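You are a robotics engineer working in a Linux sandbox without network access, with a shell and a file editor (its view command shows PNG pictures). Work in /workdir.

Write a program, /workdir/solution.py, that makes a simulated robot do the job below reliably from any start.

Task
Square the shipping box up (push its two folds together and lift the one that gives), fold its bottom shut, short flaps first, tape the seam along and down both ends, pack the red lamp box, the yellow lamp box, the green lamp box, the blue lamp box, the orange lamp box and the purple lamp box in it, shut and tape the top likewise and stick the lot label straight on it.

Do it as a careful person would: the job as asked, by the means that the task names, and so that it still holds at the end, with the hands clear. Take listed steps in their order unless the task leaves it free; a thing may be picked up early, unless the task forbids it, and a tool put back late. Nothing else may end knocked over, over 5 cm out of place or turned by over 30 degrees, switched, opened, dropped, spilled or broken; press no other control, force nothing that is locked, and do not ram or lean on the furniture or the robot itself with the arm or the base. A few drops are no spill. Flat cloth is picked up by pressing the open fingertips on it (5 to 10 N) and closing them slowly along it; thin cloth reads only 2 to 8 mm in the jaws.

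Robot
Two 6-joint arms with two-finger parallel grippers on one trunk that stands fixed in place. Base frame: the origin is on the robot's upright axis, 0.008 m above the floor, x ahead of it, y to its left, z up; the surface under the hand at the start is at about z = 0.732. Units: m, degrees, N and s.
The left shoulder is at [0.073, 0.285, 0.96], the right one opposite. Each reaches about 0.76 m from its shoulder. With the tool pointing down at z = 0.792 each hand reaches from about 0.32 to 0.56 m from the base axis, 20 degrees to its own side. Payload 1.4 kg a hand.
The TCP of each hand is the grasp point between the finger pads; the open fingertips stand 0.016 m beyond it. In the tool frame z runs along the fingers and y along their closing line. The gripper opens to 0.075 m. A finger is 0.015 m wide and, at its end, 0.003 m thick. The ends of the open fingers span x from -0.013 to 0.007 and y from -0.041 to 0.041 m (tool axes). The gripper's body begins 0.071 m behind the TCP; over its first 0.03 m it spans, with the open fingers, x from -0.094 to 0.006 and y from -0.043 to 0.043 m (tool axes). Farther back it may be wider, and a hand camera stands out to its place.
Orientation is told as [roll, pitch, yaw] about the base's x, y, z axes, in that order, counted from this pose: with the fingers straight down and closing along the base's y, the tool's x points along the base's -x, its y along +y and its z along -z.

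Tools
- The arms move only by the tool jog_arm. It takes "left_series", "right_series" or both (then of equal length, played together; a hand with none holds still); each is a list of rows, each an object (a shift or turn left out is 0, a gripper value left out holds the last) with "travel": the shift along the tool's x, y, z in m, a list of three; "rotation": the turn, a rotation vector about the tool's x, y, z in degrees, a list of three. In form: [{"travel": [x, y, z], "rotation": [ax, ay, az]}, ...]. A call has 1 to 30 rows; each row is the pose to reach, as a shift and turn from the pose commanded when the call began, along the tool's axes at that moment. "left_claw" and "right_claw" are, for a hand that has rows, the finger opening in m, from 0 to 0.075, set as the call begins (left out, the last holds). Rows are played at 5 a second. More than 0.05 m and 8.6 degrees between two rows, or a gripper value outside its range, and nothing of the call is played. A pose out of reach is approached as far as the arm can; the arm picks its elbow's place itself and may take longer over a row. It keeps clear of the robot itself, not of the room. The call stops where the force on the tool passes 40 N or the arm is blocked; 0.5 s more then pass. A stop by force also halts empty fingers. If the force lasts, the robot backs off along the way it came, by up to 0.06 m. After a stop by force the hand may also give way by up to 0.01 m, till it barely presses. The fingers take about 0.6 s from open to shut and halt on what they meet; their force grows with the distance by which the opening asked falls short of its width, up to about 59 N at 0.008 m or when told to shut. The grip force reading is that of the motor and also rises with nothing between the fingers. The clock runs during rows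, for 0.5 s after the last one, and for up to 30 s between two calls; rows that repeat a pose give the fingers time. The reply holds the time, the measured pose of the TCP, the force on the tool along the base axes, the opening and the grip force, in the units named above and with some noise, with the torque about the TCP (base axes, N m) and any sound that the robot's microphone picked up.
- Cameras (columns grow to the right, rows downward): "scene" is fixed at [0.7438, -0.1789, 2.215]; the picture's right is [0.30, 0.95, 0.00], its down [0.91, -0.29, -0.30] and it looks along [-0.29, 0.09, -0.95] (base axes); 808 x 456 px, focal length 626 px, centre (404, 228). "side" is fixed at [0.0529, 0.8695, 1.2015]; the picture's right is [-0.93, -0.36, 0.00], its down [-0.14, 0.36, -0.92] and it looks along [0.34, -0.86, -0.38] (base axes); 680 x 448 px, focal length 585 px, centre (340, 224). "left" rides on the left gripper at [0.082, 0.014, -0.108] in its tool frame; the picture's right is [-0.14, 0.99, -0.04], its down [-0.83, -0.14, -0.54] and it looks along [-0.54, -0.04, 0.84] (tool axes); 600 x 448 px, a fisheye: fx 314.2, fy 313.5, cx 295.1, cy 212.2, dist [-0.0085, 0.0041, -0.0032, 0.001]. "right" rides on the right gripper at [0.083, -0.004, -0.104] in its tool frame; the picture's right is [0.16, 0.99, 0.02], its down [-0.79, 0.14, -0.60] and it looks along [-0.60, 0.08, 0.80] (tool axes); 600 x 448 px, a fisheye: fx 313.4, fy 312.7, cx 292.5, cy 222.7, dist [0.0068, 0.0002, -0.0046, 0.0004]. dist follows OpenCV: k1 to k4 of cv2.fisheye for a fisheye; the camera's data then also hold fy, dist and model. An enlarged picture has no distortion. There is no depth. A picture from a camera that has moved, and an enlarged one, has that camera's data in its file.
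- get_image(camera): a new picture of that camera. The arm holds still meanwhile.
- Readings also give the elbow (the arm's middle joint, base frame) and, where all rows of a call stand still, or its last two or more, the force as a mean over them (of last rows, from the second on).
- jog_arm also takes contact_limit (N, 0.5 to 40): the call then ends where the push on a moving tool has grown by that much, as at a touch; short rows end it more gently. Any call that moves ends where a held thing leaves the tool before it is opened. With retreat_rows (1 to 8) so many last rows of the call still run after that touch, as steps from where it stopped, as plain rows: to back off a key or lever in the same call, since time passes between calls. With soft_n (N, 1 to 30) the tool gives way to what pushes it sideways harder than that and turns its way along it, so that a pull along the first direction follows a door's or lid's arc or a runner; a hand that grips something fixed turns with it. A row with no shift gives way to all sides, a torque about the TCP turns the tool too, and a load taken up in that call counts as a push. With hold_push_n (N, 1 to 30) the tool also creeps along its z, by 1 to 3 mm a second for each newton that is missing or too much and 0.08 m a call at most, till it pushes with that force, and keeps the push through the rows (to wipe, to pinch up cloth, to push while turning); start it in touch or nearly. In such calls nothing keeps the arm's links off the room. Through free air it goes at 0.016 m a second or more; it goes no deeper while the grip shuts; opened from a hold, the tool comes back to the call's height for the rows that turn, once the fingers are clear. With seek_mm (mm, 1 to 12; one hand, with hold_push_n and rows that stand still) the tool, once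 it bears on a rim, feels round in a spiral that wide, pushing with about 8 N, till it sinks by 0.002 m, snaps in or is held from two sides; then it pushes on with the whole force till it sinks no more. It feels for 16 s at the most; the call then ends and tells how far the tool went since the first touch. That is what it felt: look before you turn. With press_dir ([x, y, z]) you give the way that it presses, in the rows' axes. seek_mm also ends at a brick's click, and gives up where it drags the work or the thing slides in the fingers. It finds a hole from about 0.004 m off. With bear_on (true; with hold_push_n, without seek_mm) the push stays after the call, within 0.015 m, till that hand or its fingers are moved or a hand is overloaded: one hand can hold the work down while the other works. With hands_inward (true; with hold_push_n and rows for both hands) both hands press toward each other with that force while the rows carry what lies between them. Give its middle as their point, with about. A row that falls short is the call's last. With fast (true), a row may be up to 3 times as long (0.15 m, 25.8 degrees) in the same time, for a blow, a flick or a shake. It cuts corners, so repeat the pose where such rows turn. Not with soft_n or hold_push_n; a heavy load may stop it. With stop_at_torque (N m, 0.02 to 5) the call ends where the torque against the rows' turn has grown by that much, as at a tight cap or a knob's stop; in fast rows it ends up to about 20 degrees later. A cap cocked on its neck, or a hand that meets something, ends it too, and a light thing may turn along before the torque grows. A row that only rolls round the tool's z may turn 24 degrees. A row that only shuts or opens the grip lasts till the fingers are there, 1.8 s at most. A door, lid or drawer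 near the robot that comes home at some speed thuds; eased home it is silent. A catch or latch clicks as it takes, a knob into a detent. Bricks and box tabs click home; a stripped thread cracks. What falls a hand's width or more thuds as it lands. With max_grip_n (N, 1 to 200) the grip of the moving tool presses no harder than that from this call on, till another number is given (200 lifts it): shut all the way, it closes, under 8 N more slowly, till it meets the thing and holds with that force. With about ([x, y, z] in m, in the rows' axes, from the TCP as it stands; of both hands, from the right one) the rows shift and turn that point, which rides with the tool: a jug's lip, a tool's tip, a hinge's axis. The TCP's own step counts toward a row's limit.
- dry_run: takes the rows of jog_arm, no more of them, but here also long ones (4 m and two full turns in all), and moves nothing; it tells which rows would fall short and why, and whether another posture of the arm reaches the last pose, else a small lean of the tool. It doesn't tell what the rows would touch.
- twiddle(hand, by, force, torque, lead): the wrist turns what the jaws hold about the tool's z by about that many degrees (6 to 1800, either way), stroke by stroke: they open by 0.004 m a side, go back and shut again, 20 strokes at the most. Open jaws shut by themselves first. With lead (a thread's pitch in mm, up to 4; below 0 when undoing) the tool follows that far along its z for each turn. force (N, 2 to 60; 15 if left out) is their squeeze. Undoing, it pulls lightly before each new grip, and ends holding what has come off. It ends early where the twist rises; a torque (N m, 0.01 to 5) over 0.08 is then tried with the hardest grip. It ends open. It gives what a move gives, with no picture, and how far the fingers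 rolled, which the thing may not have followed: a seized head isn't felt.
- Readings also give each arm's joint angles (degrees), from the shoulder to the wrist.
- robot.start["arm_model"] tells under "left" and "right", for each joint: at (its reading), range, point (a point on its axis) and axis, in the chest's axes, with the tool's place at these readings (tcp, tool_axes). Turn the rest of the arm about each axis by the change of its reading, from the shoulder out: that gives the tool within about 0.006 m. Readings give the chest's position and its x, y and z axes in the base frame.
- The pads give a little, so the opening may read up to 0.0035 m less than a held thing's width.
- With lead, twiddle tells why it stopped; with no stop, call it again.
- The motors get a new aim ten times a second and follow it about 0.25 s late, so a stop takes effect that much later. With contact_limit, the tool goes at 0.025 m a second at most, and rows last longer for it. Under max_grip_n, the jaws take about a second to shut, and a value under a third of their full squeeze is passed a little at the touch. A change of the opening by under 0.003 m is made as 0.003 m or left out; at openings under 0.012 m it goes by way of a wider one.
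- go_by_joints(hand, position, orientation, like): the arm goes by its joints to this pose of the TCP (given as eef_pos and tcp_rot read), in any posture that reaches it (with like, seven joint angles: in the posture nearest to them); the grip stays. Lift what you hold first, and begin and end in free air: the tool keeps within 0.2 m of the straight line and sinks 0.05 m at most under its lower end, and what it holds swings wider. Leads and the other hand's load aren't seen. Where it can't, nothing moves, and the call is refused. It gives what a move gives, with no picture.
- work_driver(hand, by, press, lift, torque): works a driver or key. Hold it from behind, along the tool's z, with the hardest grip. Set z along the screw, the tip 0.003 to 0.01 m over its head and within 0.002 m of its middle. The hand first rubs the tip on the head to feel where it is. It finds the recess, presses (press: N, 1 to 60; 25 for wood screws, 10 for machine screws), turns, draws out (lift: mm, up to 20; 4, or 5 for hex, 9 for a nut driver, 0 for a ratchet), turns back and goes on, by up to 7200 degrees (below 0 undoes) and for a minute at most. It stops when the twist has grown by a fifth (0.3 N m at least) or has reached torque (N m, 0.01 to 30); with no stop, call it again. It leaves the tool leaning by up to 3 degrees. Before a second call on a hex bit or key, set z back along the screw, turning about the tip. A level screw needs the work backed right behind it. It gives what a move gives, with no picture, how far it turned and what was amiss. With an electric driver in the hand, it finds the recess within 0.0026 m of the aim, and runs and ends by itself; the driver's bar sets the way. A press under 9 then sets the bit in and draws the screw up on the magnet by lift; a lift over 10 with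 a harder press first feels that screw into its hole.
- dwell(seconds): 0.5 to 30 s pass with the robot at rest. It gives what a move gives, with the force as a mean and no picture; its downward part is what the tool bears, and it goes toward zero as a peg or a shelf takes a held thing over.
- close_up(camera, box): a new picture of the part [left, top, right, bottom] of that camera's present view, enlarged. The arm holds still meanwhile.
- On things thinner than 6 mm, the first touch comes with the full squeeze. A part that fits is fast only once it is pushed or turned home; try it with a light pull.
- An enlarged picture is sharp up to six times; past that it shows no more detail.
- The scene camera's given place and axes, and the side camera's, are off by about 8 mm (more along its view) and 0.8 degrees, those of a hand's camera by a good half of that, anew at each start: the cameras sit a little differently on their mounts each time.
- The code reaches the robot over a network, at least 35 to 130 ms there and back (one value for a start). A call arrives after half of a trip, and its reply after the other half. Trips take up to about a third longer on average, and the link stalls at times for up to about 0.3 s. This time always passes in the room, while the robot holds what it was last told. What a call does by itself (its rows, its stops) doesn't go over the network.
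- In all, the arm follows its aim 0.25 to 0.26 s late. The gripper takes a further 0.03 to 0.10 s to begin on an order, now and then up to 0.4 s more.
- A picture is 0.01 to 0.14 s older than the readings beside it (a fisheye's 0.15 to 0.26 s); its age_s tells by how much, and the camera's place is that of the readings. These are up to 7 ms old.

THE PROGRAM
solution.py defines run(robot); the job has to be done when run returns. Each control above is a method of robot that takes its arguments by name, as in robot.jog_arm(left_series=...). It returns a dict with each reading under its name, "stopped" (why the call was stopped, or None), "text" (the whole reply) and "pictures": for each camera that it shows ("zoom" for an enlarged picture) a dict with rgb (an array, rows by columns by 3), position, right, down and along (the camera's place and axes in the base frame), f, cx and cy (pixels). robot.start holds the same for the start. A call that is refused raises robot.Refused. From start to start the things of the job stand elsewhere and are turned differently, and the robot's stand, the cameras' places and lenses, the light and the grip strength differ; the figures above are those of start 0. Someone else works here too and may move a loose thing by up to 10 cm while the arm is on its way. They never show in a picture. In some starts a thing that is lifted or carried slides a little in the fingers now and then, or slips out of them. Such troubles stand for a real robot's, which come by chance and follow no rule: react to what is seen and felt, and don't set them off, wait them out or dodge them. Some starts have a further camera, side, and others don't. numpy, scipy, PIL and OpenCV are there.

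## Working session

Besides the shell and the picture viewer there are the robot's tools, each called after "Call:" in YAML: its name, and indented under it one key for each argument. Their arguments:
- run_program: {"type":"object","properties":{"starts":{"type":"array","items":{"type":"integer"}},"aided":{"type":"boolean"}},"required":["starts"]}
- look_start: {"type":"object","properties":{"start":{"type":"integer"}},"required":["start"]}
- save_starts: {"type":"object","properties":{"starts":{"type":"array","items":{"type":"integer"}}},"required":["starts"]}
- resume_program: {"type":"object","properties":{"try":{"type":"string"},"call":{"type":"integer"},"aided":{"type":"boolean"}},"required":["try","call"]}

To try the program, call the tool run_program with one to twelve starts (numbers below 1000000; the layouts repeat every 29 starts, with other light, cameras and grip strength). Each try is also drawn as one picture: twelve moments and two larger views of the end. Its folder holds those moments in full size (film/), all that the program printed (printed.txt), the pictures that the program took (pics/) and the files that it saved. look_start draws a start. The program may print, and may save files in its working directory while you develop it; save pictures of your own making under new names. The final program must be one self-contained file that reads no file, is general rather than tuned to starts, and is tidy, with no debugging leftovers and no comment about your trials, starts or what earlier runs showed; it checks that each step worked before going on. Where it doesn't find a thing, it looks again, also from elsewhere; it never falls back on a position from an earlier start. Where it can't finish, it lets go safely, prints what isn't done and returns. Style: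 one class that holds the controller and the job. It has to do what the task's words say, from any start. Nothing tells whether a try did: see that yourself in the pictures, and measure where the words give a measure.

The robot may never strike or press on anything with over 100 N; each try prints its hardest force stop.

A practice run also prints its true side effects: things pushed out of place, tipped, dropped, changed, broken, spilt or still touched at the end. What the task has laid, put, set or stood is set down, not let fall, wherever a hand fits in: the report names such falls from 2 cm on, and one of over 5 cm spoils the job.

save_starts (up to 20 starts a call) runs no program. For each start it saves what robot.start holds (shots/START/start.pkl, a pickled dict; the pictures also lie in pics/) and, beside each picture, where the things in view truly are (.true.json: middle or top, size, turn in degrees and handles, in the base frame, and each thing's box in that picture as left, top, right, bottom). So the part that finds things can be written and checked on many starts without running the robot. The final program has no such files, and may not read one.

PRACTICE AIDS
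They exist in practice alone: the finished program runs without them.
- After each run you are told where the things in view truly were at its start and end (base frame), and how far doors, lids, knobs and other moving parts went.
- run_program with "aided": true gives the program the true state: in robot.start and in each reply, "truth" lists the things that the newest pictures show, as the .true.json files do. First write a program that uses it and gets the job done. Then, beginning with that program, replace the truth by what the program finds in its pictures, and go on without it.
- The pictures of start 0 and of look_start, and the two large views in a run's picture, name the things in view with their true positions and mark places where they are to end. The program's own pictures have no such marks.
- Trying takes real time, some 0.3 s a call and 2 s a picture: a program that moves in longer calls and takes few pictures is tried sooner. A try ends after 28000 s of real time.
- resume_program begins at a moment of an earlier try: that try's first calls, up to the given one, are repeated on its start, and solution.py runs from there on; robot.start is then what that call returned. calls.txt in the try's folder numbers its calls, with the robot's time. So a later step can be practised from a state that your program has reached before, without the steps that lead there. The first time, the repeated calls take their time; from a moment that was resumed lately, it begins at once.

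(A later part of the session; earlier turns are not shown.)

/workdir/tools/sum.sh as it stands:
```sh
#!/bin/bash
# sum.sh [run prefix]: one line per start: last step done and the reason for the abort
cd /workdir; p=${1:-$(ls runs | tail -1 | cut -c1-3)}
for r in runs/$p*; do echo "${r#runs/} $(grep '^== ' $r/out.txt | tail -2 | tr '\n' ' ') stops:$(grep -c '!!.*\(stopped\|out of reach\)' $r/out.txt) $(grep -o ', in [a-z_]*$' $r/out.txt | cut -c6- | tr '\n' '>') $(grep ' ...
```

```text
truly, at the end (base frame, m): shipping box middle [0.498, 0.108, 0.806], turned -63.0 degrees; red lamp box middle [0.442, 0.15, 0.798], turned 118.0 degrees; shipping box inside top [0.43, 0.073, 0.756], turned -63.0 degrees; yellow lamp box middle [0.501, 0.034, 0.798], turned 117.0 degrees; green lamp box middle [0.471, 0.093, 0.794], turned -62.0 degrees; blue lamp box middle [0.384, 0.123, 0.798], turned 117.0 degrees; orange lamp box middle [0.451, -0.002, 0.798], turned -153.0 degrees; purple lamp box middle [0.415, 0.065, 0.794], turned -63.0 degrees; lot label middle [0.464, 0.088, 0.863], turned -153.0 degrees; shipping box left top flap middle [0.399, 0.136, 0.858], turned to 89.9 degrees (shut 90.0, open 0.0); shipping box left wall middle [0.38, 0.17, 0.806], turned to 87.7 degrees (shut 90.0, open 0.0); shipping box back top flap middle [0.398, 0.05, 0.861], turned to 90.2 degrees (shut 90.0, open 0.0); shipping box right top flap middle [0.464, 0.004, 0.858], turned to 89.9 degrees (shut 90.0, open 0.0); shipping box back wall middle [0.364, 0.033, 0.806], turned to 92.3 degrees (shut 90.0, open 0.0); shipping box right wall middle [0.482, -0.029, 0.806], turned to 87.7 degrees (shut 90.0, open 0.0); shipping box front top flap middle [0.464, 0.091, 0.861], turned to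 90.2 degrees (shut 90.0, open 0.0)
truly, parts that move: shipping box back bottom flap turns from 90 (shut) to 0 (open) degrees: 0 at the start, -3.5 to 90.3 on the way, 90 at the end; shipping box front bottom flap turns from 90 (shut) to 0 (open) degrees: 0 at the start, -5.3 to 90.3 on the way, 90 at the end; shipping box left bottom flap turns from 90 (shut) to 0 (open) degrees: 0 at the start, 0 to 110.1 on the way, 89.7 at the end; shipping box back wall turns from 90 (shut) to 0 (open) degrees: 178 at the start, 45 to 178 on the way, 92.3 at the end; shipping box left wall turns from 90 (shut) to 0 (open) degrees: 2 at the start, 2 to 135 on the way, 87.7 at the end; shipping box back top flap turns from 90 (shut) to 0 (open) degrees: 0 at the start, -10.7 to 90.3 on the way, 90.2 at the end; shipping box front top flap turns from 90 (shut) to 0 (open) degrees: 0 at the start, -0.6 to 90.3 on the way, 90.2 at the end; shipping box left top flap turns from 90 (shut) to 0 (open) degrees: 0 at the start, 0 to 99.9 on the way, 89.9 at the end

start 280: the program ran to its end; ended at 1189 s after 536 calls; force stops 0; side effects: none; picture: runs/153_start280/film.png
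truly, at the start (base frame, m): red lamp box middle [0.445, -0.461, 0.786], turned 54.0 degrees; shipping box inside top [0.462, -0.004, 0.823], turned -84.0 degrees; yellow lamp box middle [0.437, -0.373, 0.786], turned 71.0 degrees; green lamp box middle [0.312, -0.394, 0.786], turned 83.0 degrees; blue lamp box middle [0.448, -0.301, 0.786], turned -23.0 degrees; orange lamp box middle [0.346, -0.309, 0.786], turned 55.0 degrees; purple lamp box middle [0.622, -0.302, 0.786], turned -88.0 degrees; lot label middle [0.392, 0.461, 0.819], turned -93.0 degrees; shipping box back bottom flap middle [0.434, -0.157, 0.755], turned to 0.0 degrees (shut 90.0, open 0.0); shipping box right bottom flap middle [0.442, -0.192, 0.749], turned to -0.0 degrees (shut 90.0, open 0.0); shipping box left bottom flap middle [0.418, 0.027, 0.753], turned to 0.0 degrees (shut 90.0, open 0.0); shipping box front bottom flap middle [0.418, -0.008, 0.746], turned to 0.0 degrees (shut 90.0, open 0.0); shipping box back wall middle [0.528, -0.147, 0.755], turned to 178.0 degrees (shut 90.0, open 0.0); shipping box left wall middle [0.508, 0.037, 0.753], turned to 2.0 degrees (shut 90.0, open 0.0); shipping box back top flap middle [0.621, -0.137, 0.755], turned to 0.0 degrees (shut 90.0, open 0.0); shipping box left top flap middle [0.597, 0.046, 0.753], turned to 0.0 degrees (shut 90.0, open 0.0)
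truly, at the end (base frame, m): shipping box middle [0.516, 0.033, 0.802], turned -66.0 degrees; red lamp box middle [0.46, 0.076, 0.793], turned -67.0 degrees; shipping box inside top [0.446, 0.002, 0.752], turned -66.0 degrees; yellow lamp box middle [0.519, -0.046, 0.793], turned -64.0 degrees; green lamp box middle [0.489, 0.017, 0.79], turned 115.0 degrees; blue lamp box middle [0.404, 0.053, 0.793], turned -158.0 degrees; orange lamp box middle [0.462, -0.072, 0.793], turned -156.0 degrees; purple lamp box middle [0.431, -0.009, 0.79], turned 115.0 degrees; lot label middle [0.482, 0.014, 0.859], turned -156.0 degrees; shipping box back top flap middle [0.412, -0.018, 0.857], turned to 90.1 degrees (shut 90.0, open 0.0); shipping box back wall middle [0.377, -0.033, 0.802], turned to 91.7 degrees (shut 90.0, open 0.0); shipping box right top flap middle [0.475, -0.068, 0.854], turned to 89.9 degrees (shut 90.0, open 0.0); shipping box right wall middle [0.492, -0.103, 0.802], turned to 88.3 degrees (shut 90.0, open 0.0); label feeder middle [0.43, 0.459, 0.782], turned -93.0 degrees; shipping box front top flap middle [0.481, 0.017, 0.857], turned to 90.2 degrees (shut 90.0, open 0.0); shipping box left top flap middle [0.418, 0.068, 0.854], turned to 89.9 degrees (shut 90.0, open 0.0)
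truly, parts that move: shipping box back bottom flap turns from 90 (shut) to 0 (open) degrees: 0 at the start, -5.9 to 90.3 on the way, 90 at the end; shipping box right bottom flap turns from 90 (shut) to 0 (open) degrees: -0 at the start, -0 to 110.6 on the way, 89.7 at the end; shipping box left bottom flap turns from 90 (shut) to 0 (open) degrees: 0 at the start, 0 to 113.2 on the way, 89.7 at the end; shipping box front bottom flap turns from 90 (shut) to 0 (open) degrees: 0 at the start, -3 to 90.3 on the way, 90 at the end; shipping box back wall turns from 90 (shut) to 0 (open) degrees: 178 at the start, 45 to 178 on the way, 91.7 at the end; shipping box left wall turns from 90 (shut) to 0 (open) degrees: 2 at the start, 2 to 135 on the way, 88.3 at the end; shipping box back top flap turns from 90 (shut) to 0 (open) degrees: 0 at the start, -3.6 to 90.3 on the way, 90.1 at the end; shipping box left top flap turns from 90 (shut) to 0 (open) degrees: 0 at the start, 0 to 103 on the way, 89.9 at the end

start 281: the program ran to its end; ended at 1272 s after 559 calls; force stops 0; side effects: none; picture: runs/153_start281/film.png
truly, at the start (base frame, m): shipping box middle [0.417, 0.18, 0.747], turned -86.0 degrees; red lamp box middle [0.336, -0.121, 0.786], turned -69.0 degrees; shipping box inside top [0.367, 0.177, 0.824], turned -86.0 degrees; yellow lamp box middle [0.578, -0.147, 0.786], turned -163.0 degrees; green lamp box middle [0.417, -0.139, 0.786], turned 76.0 degrees; blue lamp box middle [0.346, -0.195, 0.786], turned -71.0 degrees; orange lamp box middle [0.363, -0.388, 0.786], turned 24.0 degrees; purple lamp box middle [0.529, -0.235, 0.786], turned 114.0 degrees; lot label middle [0.336, 0.556, 0.82], turned -88.0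 degrees; shipping box back bottom flap middle [0.333, 0.025, 0.756], turned to 0.0 degrees (shut 90.0, open 0.0); shipping box front bottom flap middle [0.323, 0.174, 0.747], turned to 0.0 degrees (shut 90.0, open 0.0); shipping box left bottom flap middle [0.325, 0.21, 0.753], turned to 0.0 degrees (shut 90.0, open 0.0); shipping box back wall middle [0.426, 0.031, 0.756], turned to 178.0 degrees (shut 90.0, open 0.0); shipping box left wall middle [0.415, 0.215, 0.753], turned to 2.0 degrees (shut 90.0, open 0.0); shipping box back top flap middle [0.52, 0.037, 0.756], turned to 0.0 degrees (shut 90.0, open 0.0); shipping box front top flap middle [0.51, 0.186, 0.747], turned to 0.0 degrees (shut 90.0, open 0.0)
truly, at the end (base frame, m): shipping box middle [0.526, 0.076, 0.803], turned -73.0 degrees; red lamp box middle [0.474, 0.131, 0.794], turned -163.0 degrees; shipping box inside top [0.453, 0.053, 0.753], turned -73.0 degrees; yellow lamp box middle [0.515, 0.008, 0.794], turned 109.0 degrees; green lamp box middle [0.494, 0.069, 0.79], turned 108.0 degrees; blue lamp box middle [0.412, 0.114, 0.794], turned -163.0 degrees; orange lamp box middle [0.453, -0.012, 0.794], turned -161.0 degrees; purple lamp box middle [0.432, 0.053, 0.79], turned -73.0 degrees; lot label middle [0.489, 0.065, 0.86], turned -162.0 degrees; packing tape roll middle [0.514, -0.441, 0.768], turned 18.0 degrees; shipping box left top flap middle [0.43, 0.124, 0.854], turned to 89.9 degrees (shut 90.0, open 0.0); label feeder middle [0.374, 0.558, 0.783], turned -88.0 degrees
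truly, parts that move: shipping box back bottom flap turns from 90 (shut) to 0 (open) degrees: 0 at the start, -5.7 to 90.3 on the way, 90 at the end; shipping box front bottom flap turns from 90 (shut) to 0 (open) degrees: 0 at the start, -2.2 to 90.3 on the way, 90 at the end; shipping box left bottom flap turns from 90 (shut) to 0 (open) degrees: 0 at the start, 0 to 111.6 on the way, 89.7 at the end; shipping box back wall turns from 90 (shut) to 0 (open) degrees: 178 at the start, 45 to 178 on the way, 89.5 at the end; shipping box left wall turns from 90 (shut) to 0 (open) degrees: 2 at the start, 2 to 135 on the way, 90.5 at the end; shipping box back top flap turns from 90 (shut) to 0 (open) degrees: 0 at the start, -4.8 to 90.3 on the way, 90.2 at the end; shipping box front top flap turns from 90 (shut) to 0 (open) degrees: 0 at the start, -1.5 to 90.3 on the way, 90.2 at the end; shipping box left top flap turns from 90 (shut) to 0 (open) degrees: 0 at the start, 0 to 101.5 on the way, 89.9 at the end

start 282: the program ran to its end; ended at 1265 s after 552 calls; force stops 0; side effects: none; picture: runs/153_start282/film.png
truly, at the start (base frame, m): shipping box middle [0.452, 0.175, 0.739], turned -85.0 degrees; red lamp box middle [0.458, -0.165, 0.78], turned 148.0 degrees; shipping box inside top [0.402, 0.17, 0.815], turned -85.0 degrees; yellow lamp box middle [0.374, -0.138, 0.78], turned 112.0 degrees; green lamp box middle [0.309, -0.271, 0.78], turned 2.0 degrees; blue lamp box middle [0.422, -0.228, 0.78], turned -78.0 degrees; orange lamp box middle [0.316, -0.38, 0.78], turned -110.0 degrees; purple lamp box middle [0.551, -0.207, 0.78], turned 60.0 degrees; lot label middle [0.471, 0.555, 0.812], turned -73.0 degrees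; shipping box back bottom flap middle [0.372, 0.017, 0.748], turned to 0.0 degrees (shut 90.0, open 0.0); shipping box front bottom flap middle [0.358, 0.166, 0.739], turned to 0.0 degrees (shut 90.0, open 0.0); shipping box right bottom flap middle [0.379, -0.018, 0.741], turned to -0.0 degrees (shut 90.0, open 0.0); shipping box left bottom flap middle [0.359, 0.201, 0.745], turned to 0.0 degrees (shut 90.0, open 0.0); packing tape roll middle [0.488, -0.475, 0.761], turned 21.0 degrees; shipping box back wall middle [0.465, 0.025, 0.748], turned to 178.0 degrees (shut 90.0, open 0.0); shipping box right wall middle [0.469, -0.01, 0.741], turned to 2.0 degrees (shut 90.0, open 0.0)
truly, at the end (base frame, m): shipping box middle [0.508, 0.094, 0.794], turned -66.0 degrees; red lamp box middle [0.449, 0.141, 0.787], turned 23.0 degrees; shipping box inside top [0.438, 0.062, 0.745], turned -66.0 degrees; yellow lamp box middle [0.507, 0.017, 0.787], turned -70.0 degrees; green lamp box middle [0.478, 0.08, 0.784], turned 115.0 degrees; blue lamp box middle [0.392, 0.116, 0.787], turned -157.0 degrees; orange lamp box middle [0.449, -0.007, 0.787], turned 20.0 degrees; purple lamp box middle [0.417, 0.057, 0.784], turned 25.0 degrees; lot label middle [0.473, 0.078, 0.852], turned -155.0 degrees; packing tape roll middle [0.488, -0.475, 0.761], turned 21.0 degrees; shipping box left top flap middle [0.409, 0.128, 0.846], turned to 89.9 degrees (shut 90.0, open 0.0)
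truly, parts that move: shipping box back bottom flap turns from 90 (shut) to 0 (open) degrees: 0 at the start, -8.5 to 90.3 on the way, 90 at the end; shipping box front bottom flap turns from 90 (shut) to 0 (open) degrees: 0 at the start, -5.3 to 90.3 on the way, 90 at the end; shipping box right bottom flap turns from 90 (shut) to 0 (open) degrees: -0 at the start, -0 to 109.9 on the way, 89.8 at the end; shipping box left bottom flap turns from 90 (shut) to 0 (open) degrees: 0 at the start, 0 to 111 on the way, 89.7 at the end; shipping box back wall turns from 90 (shut) to 0 (open) degrees: 178 at the start, 45 to 178 on the way, 91.3 at the end; shipping box right wall turns from 90 (shut) to 0 (open) degrees: 2 at the start, 2 to 135 on the way, 88.7 at the end; shipping box left wall turns from 90 (shut) to 0 (open) degrees: 2 at the start, 2 to 135 on the way, 88.7 at the end; shipping box left top flap turns from 90 (shut) to 0 (open) degrees: 0 at the start, 0 to 101.1 on the way, 89.9 at the end

start 283: the program ran to its end; ended at 1306 s after 567 calls; force stops 0; side effects: none; picture: runs/153_start283/film.png
truly, at the start (base frame, m): red lamp box middle [0.641, -0.19, 0.778], turned 123.0 degrees; shipping box inside top [0.467, 0.16, 0.813], turned -70.0 degrees; yellow lamp box middle [0.604, -0.34, 0.778], turned -70.0 degrees; green lamp box middle [0.609, -0.123, 0.778], turned 75.0 degrees; blue lamp box middle [0.534, -0.281, 0.778], turned 120.0 degrees; orange lamp box middle [0.437, -0.16, 0.778], turned 161.0 degrees; purple lamp box middle [0.429, -0.283, 0.778], turned 83.0 degrees; lot label middle [0.41, 0.549, 0.809], turned -83.0 degrees; shipping box left bottom flap middle [0.417, 0.18, 0.742], turned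 to 0.0 degrees (shut 90.0, open 0.0); shipping box front bottom flap middle [0.426, 0.145, 0.736], turned to 0.0 degrees (shut 90.0, open 0.0); shipping box back bottom flap middle [0.476, 0.004, 0.745], turned to 0.0 degrees (shut 90.0, open 0.0); shipping box left wall middle [0.502, 0.21, 0.742], turned to 2.0 degrees (shut 90.0, open 0.0); shipping box right bottom flap middle [0.492, -0.027, 0.739], turned to -0.0 degrees (shut 90.0, open 0.0); shipping box back wall middle [0.565, 0.036, 0.745], turned to 178.0 degrees (shut 90.0, open 0.0); shipping box left top flap middle [0.587, 0.241, 0.742], turned to 0.0 degrees (shut 90.0, open 0.0); shipping box front top flap middle [0.602, 0.209, 0.736], turned to 0.0 degrees (shut 90.0, open 0.0)
truly, at the end (base frame, m): shipping box middle [0.535, 0.082, 0.792], turned -69.0 degrees; red lamp box middle [0.48, 0.133, 0.785], turned 109.0 degrees; shipping box inside top [0.463, 0.054, 0.742], turned -69.0 degrees; yellow lamp box middle [0.533, 0.008, 0.785], turned 19.0 degrees; green lamp box middle [0.507, 0.071, 0.781], turned 112.0 degrees; blue lamp box middle [0.418, 0.112, 0.785], turned 109.0 degrees; orange lamp box middle [0.475, -0.014, 0.785], turned 20.0 degrees; lot label middle [0.498, 0.068, 0.849], turned -159.0 degrees
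truly, parts that move: shipping box left bottom flap turns from 90 (shut) to 0 (open) degrees: 0 at the start, 0 to 110.3 on the way, 89.7 at the end; shipping box front bottom flap turns from 90 (shut) to 0 (open) degrees: 0 at the start, -4.5 to 90.3 on the way, 90 at the end; shipping box back bottom flap turns from 90 (shut) to 0 (open) degrees: 0 at the start, -5.5 to 90.3 on the way, 90 at the end; shipping box left wall turns from 90 (shut) to 0 (open) degrees: 2 at the start, 2 to 135 on the way, 88.9 at the end; shipping box right bottom flap turns from 90 (shut) to 0 (open) degrees: -0 at the start, -0 to 109.6 on the way, 89.8 at the end; shipping box back wall turns from 90 (shut) to 0 (open) degrees: 178 at the start, 45 to 178 on the way, 91.1 at the end; shipping box left top flap turns from 90 (shut) to 0 (open) degrees: 0 at the start, 0 to 99.4 on the way, 89.9 at the end; shipping box front top flap turns from 90 (shut) to 0 (open) degrees: 0 at the start, -0.5 to 90.3 on the way, 90.2 at the end

start 284: the program ran to its end; ended at 1249 s after 547 calls; force stops 0; side effects: none; picture: runs/153_start284/film.png
truly, at the start (base frame, m): shipping box middle [0.568, 0.148, 0.751], turned -121.0 degrees; red lamp box middle [0.73, -0.129, 0.792], turned -106.0 degrees; shipping box inside top [0.525, 0.174, 0.828], turned -121.0 degrees; yellow lamp box middle [0.415, -0.121, 0.792], turned -74.0 degrees; green lamp box middle [0.561, -0.339, 0.792], turned -98.0 degrees; blue lamp box middle [0.601, -0.173, 0.792], turned 29.0 degrees; orange lamp box middle [0.47, -0.193, 0.792], turned -64.0 degrees; purple lamp box middle [0.419, -0.292, 0.792], turned 19.0 degrees; lot label middle [0.531, 0.581, 0.824], turned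 -98.0 degrees; shipping box back bottom flap middle [0.41, 0.069, 0.76], turned to 0.0 degrees (shut 90.0, open 0.0); shipping box right bottom flap middle [0.395, 0.037, 0.754], turned to -0.0 degrees (shut 90.0, open 0.0); shipping box front bottom flap middle [0.487, 0.197, 0.751], turned to 0.0 degrees (shut 90.0, open 0.0); shipping box back wall middle [0.49, 0.02, 0.76], turned to 178.0 degrees (shut 90.0, open 0.0); shipping box right wall middle [0.471, -0.01, 0.754], turned to 2.0 degrees (shut 90.0, open 0.0); shipping box left bottom flap middle [0.509, 0.225, 0.758], turned to 0.0 degrees (shut 90.0, open 0.0); shipping box left wall middle [0.586, 0.178, 0.758], turned to 2.0 degrees (shut 90.0, open 0.0)
truly, at the end (base frame, m): shipping box middle [0.512, 0.094, 0.807], turned -66.0 degrees; red lamp box middle [0.455, 0.142, 0.799], turned -71.0 degrees; shipping box inside top [0.441, 0.063, 0.757], turned -66.0 degrees; yellow lamp box middle [0.513, 0.023, 0.799], turned 113.0 degrees; green lamp box middle [0.486, 0.082, 0.795], turned -67.0 degrees; blue lamp box middle [0.399, 0.118, 0.799], turned 112.0 degrees; orange lamp box middle [0.453, -0.003, 0.799], turned 22.0 degrees; purple lamp box middle [0.424, 0.061, 0.795], turned 23.0 degrees; lot label middle [0.475, 0.076, 0.864], turned -156.0 degrees; shipping box left top flap middle [0.413, 0.13, 0.859], turned to 89.8 degrees (shut 90.0, open 0.0); shipping box left wall middle [0.397, 0.164, 0.807], turned to 88.6 degrees (shut 90.0, open 0.0)
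truly, parts that move: shipping box back bottom flap turns from 90 (shut) to 0 (open) degrees: 0 at the start, -6.2 to 90.3 on the way, 90 at the end; shipping box right bottom flap turns from 90 (shut) to 0 (open) degrees: -0 at the start, -0 to 109.9 on the way, 89.7 at the end; shipping box front bottom flap turns from 90 (shut) to 0 (open) degrees: 0 at the start, -6.7 to 90.3 on the way, 90 at the end; shipping box back wall turns from 90 (shut) to 0 (open) degrees: 178 at the start, 45 to 178 on the way, 91.4 at the end; shipping box right wall turns from 90 (shut) to 0 (open) degrees: 2 at the start, 2 to 91.8 on the way, 88.6 at the end; shipping box left bottom flap turns from 90 (shut) to 0 (open) degrees: 0 at the start, 0 to 109.2 on the way, 89.7 at the end; shipping box left wall turns from 90 (shut) to 0 (open) degrees: 2 at the start, 2 to 135 on the way, 88.6 at the end; shipping box back top flap turns from 90 (shut) to 0 (open) degrees: 0 at the start, -12.5 to 90.3 on the way, 90.1 at the end
```

```bash
cd /workdir; bash tools/sum.sh 153 | cut -c1-170; grep 'AGAIN\|nudge 0\.\|repark\|stopped\|FALLEN\|ANEW\|kept' runs/153*/out.txt | cut -c1-170
```

```text
153_start273 == [559] t=1205.5 s19 == [559] t=1205.5 end  stops:1  
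153_start274 == [553] t=1256.9 s19 == [553] t=1256.9 end  stops:0  
153_start275 == [557] t=1185.1 s19 == [557] t=1185.1 end  stops:0  
153_start276 == [537] t=1191.4 s19 == [537] t=1191.4 end  stops:0  
153_start277 == [571] t=1298.8 s19 == [571] t=1298.8 end  stops:0  
153_start278 == [554] t=1200.2 s19 == [554] t=1200.2 end  stops:0  
153_start279 == [538] t=1184.6 s19 == [538] t=1184.6 end  stops:2  
153_start280 == [536] t=1188.5 s19 == [536] t=1188.5 end  stops:0  
153_start281 == [559] t=1271.7 s19 == [559] t=1271.7 end  stops:0  
153_start282 == [552] t=1264.1 s19 == [552] t=1264.1 end  stops:0  
153_start283 == [567] t=1305.7 s19 == [567] t=1305.7 end  stops:1  
153_start284 == [547] t=1249.0 s19 == [547] t=1249.0 end  stops:0  
runs/153_start273/out.txt:  [147] kept T: [0.347, 0.063, 0.865] -68.0 90 in [0.418, 0.091, 0.915] th [86.4, 93.6] bb=0 fb=0 lb=0 lt=0
runs/153_start273/out.txt:   AGAIN: the tape gun doesn't stay seated in the fingers
runs/153_start273/out.txt:[509] !! stopped in row 3 (left hand): the held thing left the tool; the commanded pose is now the measured one
runs/153_start273/out.txt:   FALLEN ('left', 'gun') [0.549  0.5832 0.806 ]
runs/153_start274/out.txt:  [153] kept T: [0.341, 0.054, 0.863] -68.0 90 in [0.412, 0.083, 0.912] th [87.6] bb=0 fb=0 lb=0 lt=1
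runs/153_start274/out.txt:   AGAIN: the hand gets no hold of the blue lamp box
runs/153_start275/out.txt:  [148] kept T: [0.362, 0.044, 0.869] -72.0 90 in [0.435, 0.067, 0.918] th [88.5, 88.5] fb=0 lb=0 lt=1 rb=0
runs/153_start275/out.txt:   AGAIN: the hand gets no hold of the yellow lamp box
runs/153_start276/out.txt:  [149] kept T: [0.383, 0.046, 0.872] -78.0 90 in [0.458, 0.062, 0.922] th [86.9] bb=0 fb=0 lb=0 lt=0
runs/153_start277/out.txt:  [178] kept T: [0.357, 0.045, 0.878] -70.0 90 in [0.429, 0.072, 0.927] th [87.5] fb=0 lb=0 lt=0 rb=0
runs/153_start278/out.txt:  [152] kept T: [0.358, 0.036, 0.877] -69.0 90 in [0.43, 0.063, 0.926] th [88.1] bb=0 fb=1 lb=0 lt=0 rb=0
runs/153_start278/out.txt:   nudge 0.02 -0.1 0.3
runs/153_start279/out.txt:[85] !! stopped in row 3 (left hand): the held thing left the tool; the commanded pose is now the measured one
runs/153_start279/out.txt:   FALLEN ('left', 'gun') [0.5566 0.3366 0.8118]
runs/153_start279/out.txt:[99] !! stopped in row 3 (left hand): the held thing left the tool; the commanded pose is now the measured one
runs/153_start279/out.txt:   FALLEN ('left', 'gun') [0.5471 0.3304 0.8076]
runs/153_start279/out.txt:  [177] kept T: [0.355, 0.048, 0.88] -69.0 90 in [0.427, 0.075, 0.929] th [87.0, 87.0] fb=0 lb=0 lt=0 rb=0
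runs/153_start280/out.txt:  [137] kept T: [0.358, 0.051, 0.876] -69.0 90 in [0.43, 0.078, 0.925] th [88.5, 88.5] fb=1 lb=0 lt=0 rb=0
runs/153_start280/out.txt:   AGAIN: the hand gets no hold of the red lamp box
runs/153_start281/out.txt:  [172] kept T: [0.362, 0.045, 0.877] -75.0 90 in [0.436, 0.065, 0.926] th [88.5] fb=0 lb=0 rb=0
runs/153_start281/out.txt:   AGAIN: the hand gets no hold of the green lamp box
runs/153_start282/out.txt:  [171] kept T: [0.357, 0.065, 0.868] -74.0 90 in [0.431, 0.086, 0.918] th [84.8] fb=0 lb=0 rb=0
runs/153_start283/out.txt:  [173] kept T: [0.361, 0.05, 0.866] -70.0 90 in [0.433, 0.076, 0.915] th [88.4] fb=0 lb=0 lt=0 rb=0
runs/153_start283/out.txt: -19 -14 -26R -36 -46R -54[508] !! stopped in row 2 (right hand): the held thing left the tool; the commanded pose is now the measured one
runs/153_start284/out.txt:  [148] kept T: [0.351, 0.042, 0.881] -75.0 90 in [0.425, 0.062, 0.93] th [88.0] bb=0 fb=1 lb=0 lt=1
```

```bash
cd /workdir; grep -n "" runs/153_start283/out.txt | sed -n '/s13/,$p' | cut -c1-200 | head -70; echo; sed -n 1,30p runs/153_start279/out.txt | cut -c1-200
```

```text
114:== [399] t=906.2 s13
115:   done: pack the orange lamp box cpu 1
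116:   box [  0.465   0.017 -61.171  91.624  -0.      0.043   1.704   0.   ] 0.98
117:   miss 0.0054134260000849865
118:
119:== [417] t=943.7 s14
120:   done: pack the purple lamp box cpu 1
121:   box [  0.466   0.018 -60.889  91.808  -1.084  -0.715   2.208  -0.042] 1.03
122:   apart 0.22826210934118443
123:   box [  0.464   0.069 -78.328  92.17    0.407  -0.618   0.453   0.638] 0.99
124:
125:== [427] t=983.5 s15
126:   done: slide the box back cpu 17
127:   box [  0.464   0.069 -78.389  92.486  -0.053  -0.221   0.201   0.74 ] 1.05
128:   box [  0.463   0.071 -78.682  92.525  -0.647  55.935   0.827   0.832] 1.07
129:   miss left [ 5. -5. -1.]
130:  [431] (0, 56, 0, 0) T: [0.539, 0.089, 0.792] -78.0 90 in [0.464, 0.073, 0.742] th [87.4, 92.6] bb=90 bt=0 fb=90 ft=0 rt=98
131:   box [  0.463   0.072 -78.515  92.269   0.     56.      0.566   0.655] 1.07
132:   box [  0.463   0.07  -78.48   91.862   0.     56.      0.753  56.   ] 0.99
133:   miss right [-6. -1.  0.]
134:  [437] (0, 56, 0, 56) T: [0.539, 0.087, 0.792] -78.0 90 in [0.464, 0.071, 0.742] th [87.4, 92.6] bb=90 bt=0 ft=0 lb=89 lt=99
135:   box [  0.463   0.071 -78.452  92.03   -0.406  55.967   0.499  56.   ] 0.96
136:   box [  0.463   0.058 -77.338  91.784   0.     90.      0.629  90.   ] 0.97
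137:   miss right [-7. -5.  2.]
138:  [442] (0, 90, 0, 90) T: [0.539, 0.076, 0.792] -77.0 90 in [0.464, 0.059, 0.742] th [87.4, 92.6] bt=0 ft=0 lb=89 lt=84 rt=93
139:   box [  0.461   0.058 -76.372  92.146   0.     90.     40.048  90.   ] 1.05
140:   miss left [ 0.  8. 10.]
141:  [445] (0, 90, 40, 90) T: [0.538, 0.074, 0.792] -76.0 90 in [0.463, 0.056, 0.742] th [88.9, 91.1] bt=0 ft=28 lb=89 lt=85 rt=93
142:   box [  0.462   0.051 -69.373  91.411   0.     89.817  89.539  90.   ] 1.01
143:   miss left [-7.  1. -4.]
144:  [448] (0, 90, 90, 90) T: [0.535, 0.079, 0.792] -69.0 90 in [0.463, 0.052, 0.742] th [88.9] bt=-1 fb=90 ft=90 lb=89 lt=89 rt=89
145:   nudge 0 0.3 0.3
146:   box [  0.463   0.051 -69.053  91.856   0.131  90.     89.902  90.   ] 0.9
147:   box [  0.461   0.054 -68.737  91.625  90.     89.997  89.817  90.   ] 1.08
148:   miss left [ -5. -17.  -2.]
149:  [455] (90, 90, 90, 90) T: [0.535, 0.079, 0.792] -69.0 90 in [0.463, 0.052, 0.742] th [88.9, 91.1] bt=90 ft=90 lt=90 rt=90
150:
151:== [457] t=1063.1 s16
152:   done: fold its top shut cpu 3
153:   box [  0.462   0.052 -69.435  90.583  90.     89.601  89.445  90.   ] 1.03
154:   taping ease 0.711850564721575 -0.8660254037844387
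155:   gun ease 1.0
156:   box [  0.462   0.052 -69.293  90.734  90.     89.557  89.514  90.   ] 0.99
157:   seat [ 0.0006 -0.0002  0.     -0.2111 -0.4204 -0.3596] 0.79
158:   roll [-0.7  0.3 -0. ] 0.65 up 0
159:   press [-4.  2.  1.] [  6.  -6. -10.] 14
160: -43 -52 -47 -38R -27 -15R -3 10 10R 4RRRRR   box [  0.462   0.051 -69.215  90.223  90.     89.718  89.502  90.   ] 1.08
161:   seat [ 0.0001 -0.0001 -0.      0.0281 -0.0798 -0.1442] 0.81
162:   roll [ 4.9  3.6 -0.2] 0.49 up -2.9
163:   press [0. 3. 4.] [-2. -4. -4.] 26
164: -19 -14 -26R -36 -46R -54[508] !! stopped in row 2 (right hand): the held thing left the tool; the commanded pose is now the measured one
165:[512] !! heard: snap
166:   seat [ 0.0004 -0.     -0.     -0.2571 -0.3843  0.5064] 0.78
167:   miss 0.008359178837213266
168:
169:== [523] t=1193.7 s17
170:   done: tape its top cpu 3
171:   seat [-0.0004  0.0001 -0.      0.0897 -0.1381 -0.2058] 0.85
172:   miss 0.005209855635257776
173:   gun home [ 0.0053 -0.0039 -0.8314]
174:
175:== [541] t=1230.1 s18
176:   done: put the tape gun back cpu 2
177:   box [  0.462   0.053 -68.91   90.563  90.     89.754  89.696  90.   ] 0.94
178:   label [ 0.0013 -0.0037  0.7798] 0.8
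179:   box [  0.463   0.053 -68.913  90.433  90.     89.871  89.938  90.   ] 0.87
180:   label [-0.0002  0.0044  0.29  ] 0.91
181:   label at [-0.0014  0.0018 -0.1498  0.0004]
182:   box [  0.462   0.054 -68.916  90.569  90.     89.744  89.637  90.   ] 0.94
183:


== [77] t=118.6 s1
   done: find the things cpu 16
[85] !! stopped in row 3 (left hand): the held thing left the tool; the commanded pose is now the measured one
   FALLEN ('left', 'gun') [0.5566 0.3366 0.8118]
[99] !! stopped in row 3 (left hand): the held thing left the tool; the commanded pose is now the measured one
   FALLEN ('left', 'gun') [0.5471 0.3304 0.8076]
   seat [ 0.0001  0.0002 -0.0001 -0.0131  0.0851  0.0449] 0.79
   miss 0.006903637514237615

== [120] t=239.2 s2
   done: lay the tape gun ready cpu 64
   squaring place [   0.5285    0.1126 -100.0177] 1.0452527511373684
   miss 0.0028438042870178037
   squaring place [  0.4905   0.0673 -79.7083] 2.7403771895731146
fold 0.0011
23 0.0339
[  0.5019   0.072  -82.4074] [  0.5072   0.0647 -84.8076  88.0772]
  [166] squared T: [0.507, 0.057, 0.75] -84.0 0 in [0.457, 0.052, 0.827] th [91.2, 91.2] bb=0 lb=0 rb=0

== [166] t=352.4 s3
   done: square the box up cpu 26
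  [172] down T: [0.307, 0.026, 0.869] -70.0 64 in [0.352, 0.041, 0.947] th [90.9, 89.1] bb=-1 fb=0 lb=0 rb=0
[  0.4272   0.0675 -69.6589  90.    ]
   box [  0.429   0.072 -69.624  86.862  -0.68    0.312  -0.291   1.108] 1.0
   footing 0.015 landing [  0.4272   0.0675 -69.6589  90.    ] table 0.7442120361354289
  [177] landed T: [0.355, 0.048, 0.88] -69.0 90 in [0.427, 0.075, 0.929] th [87.0, 87.0] fb=0 lb=0 lt=0 rb=0
  [177] kept T: [0.355, 0.048, 0.88] -69.0 90 in [0.427, 0.075, 0.929] th [87.0, 87.0] fb=0 lb=0 lt=0 rb=0

== [177] t=397.1 s4
```

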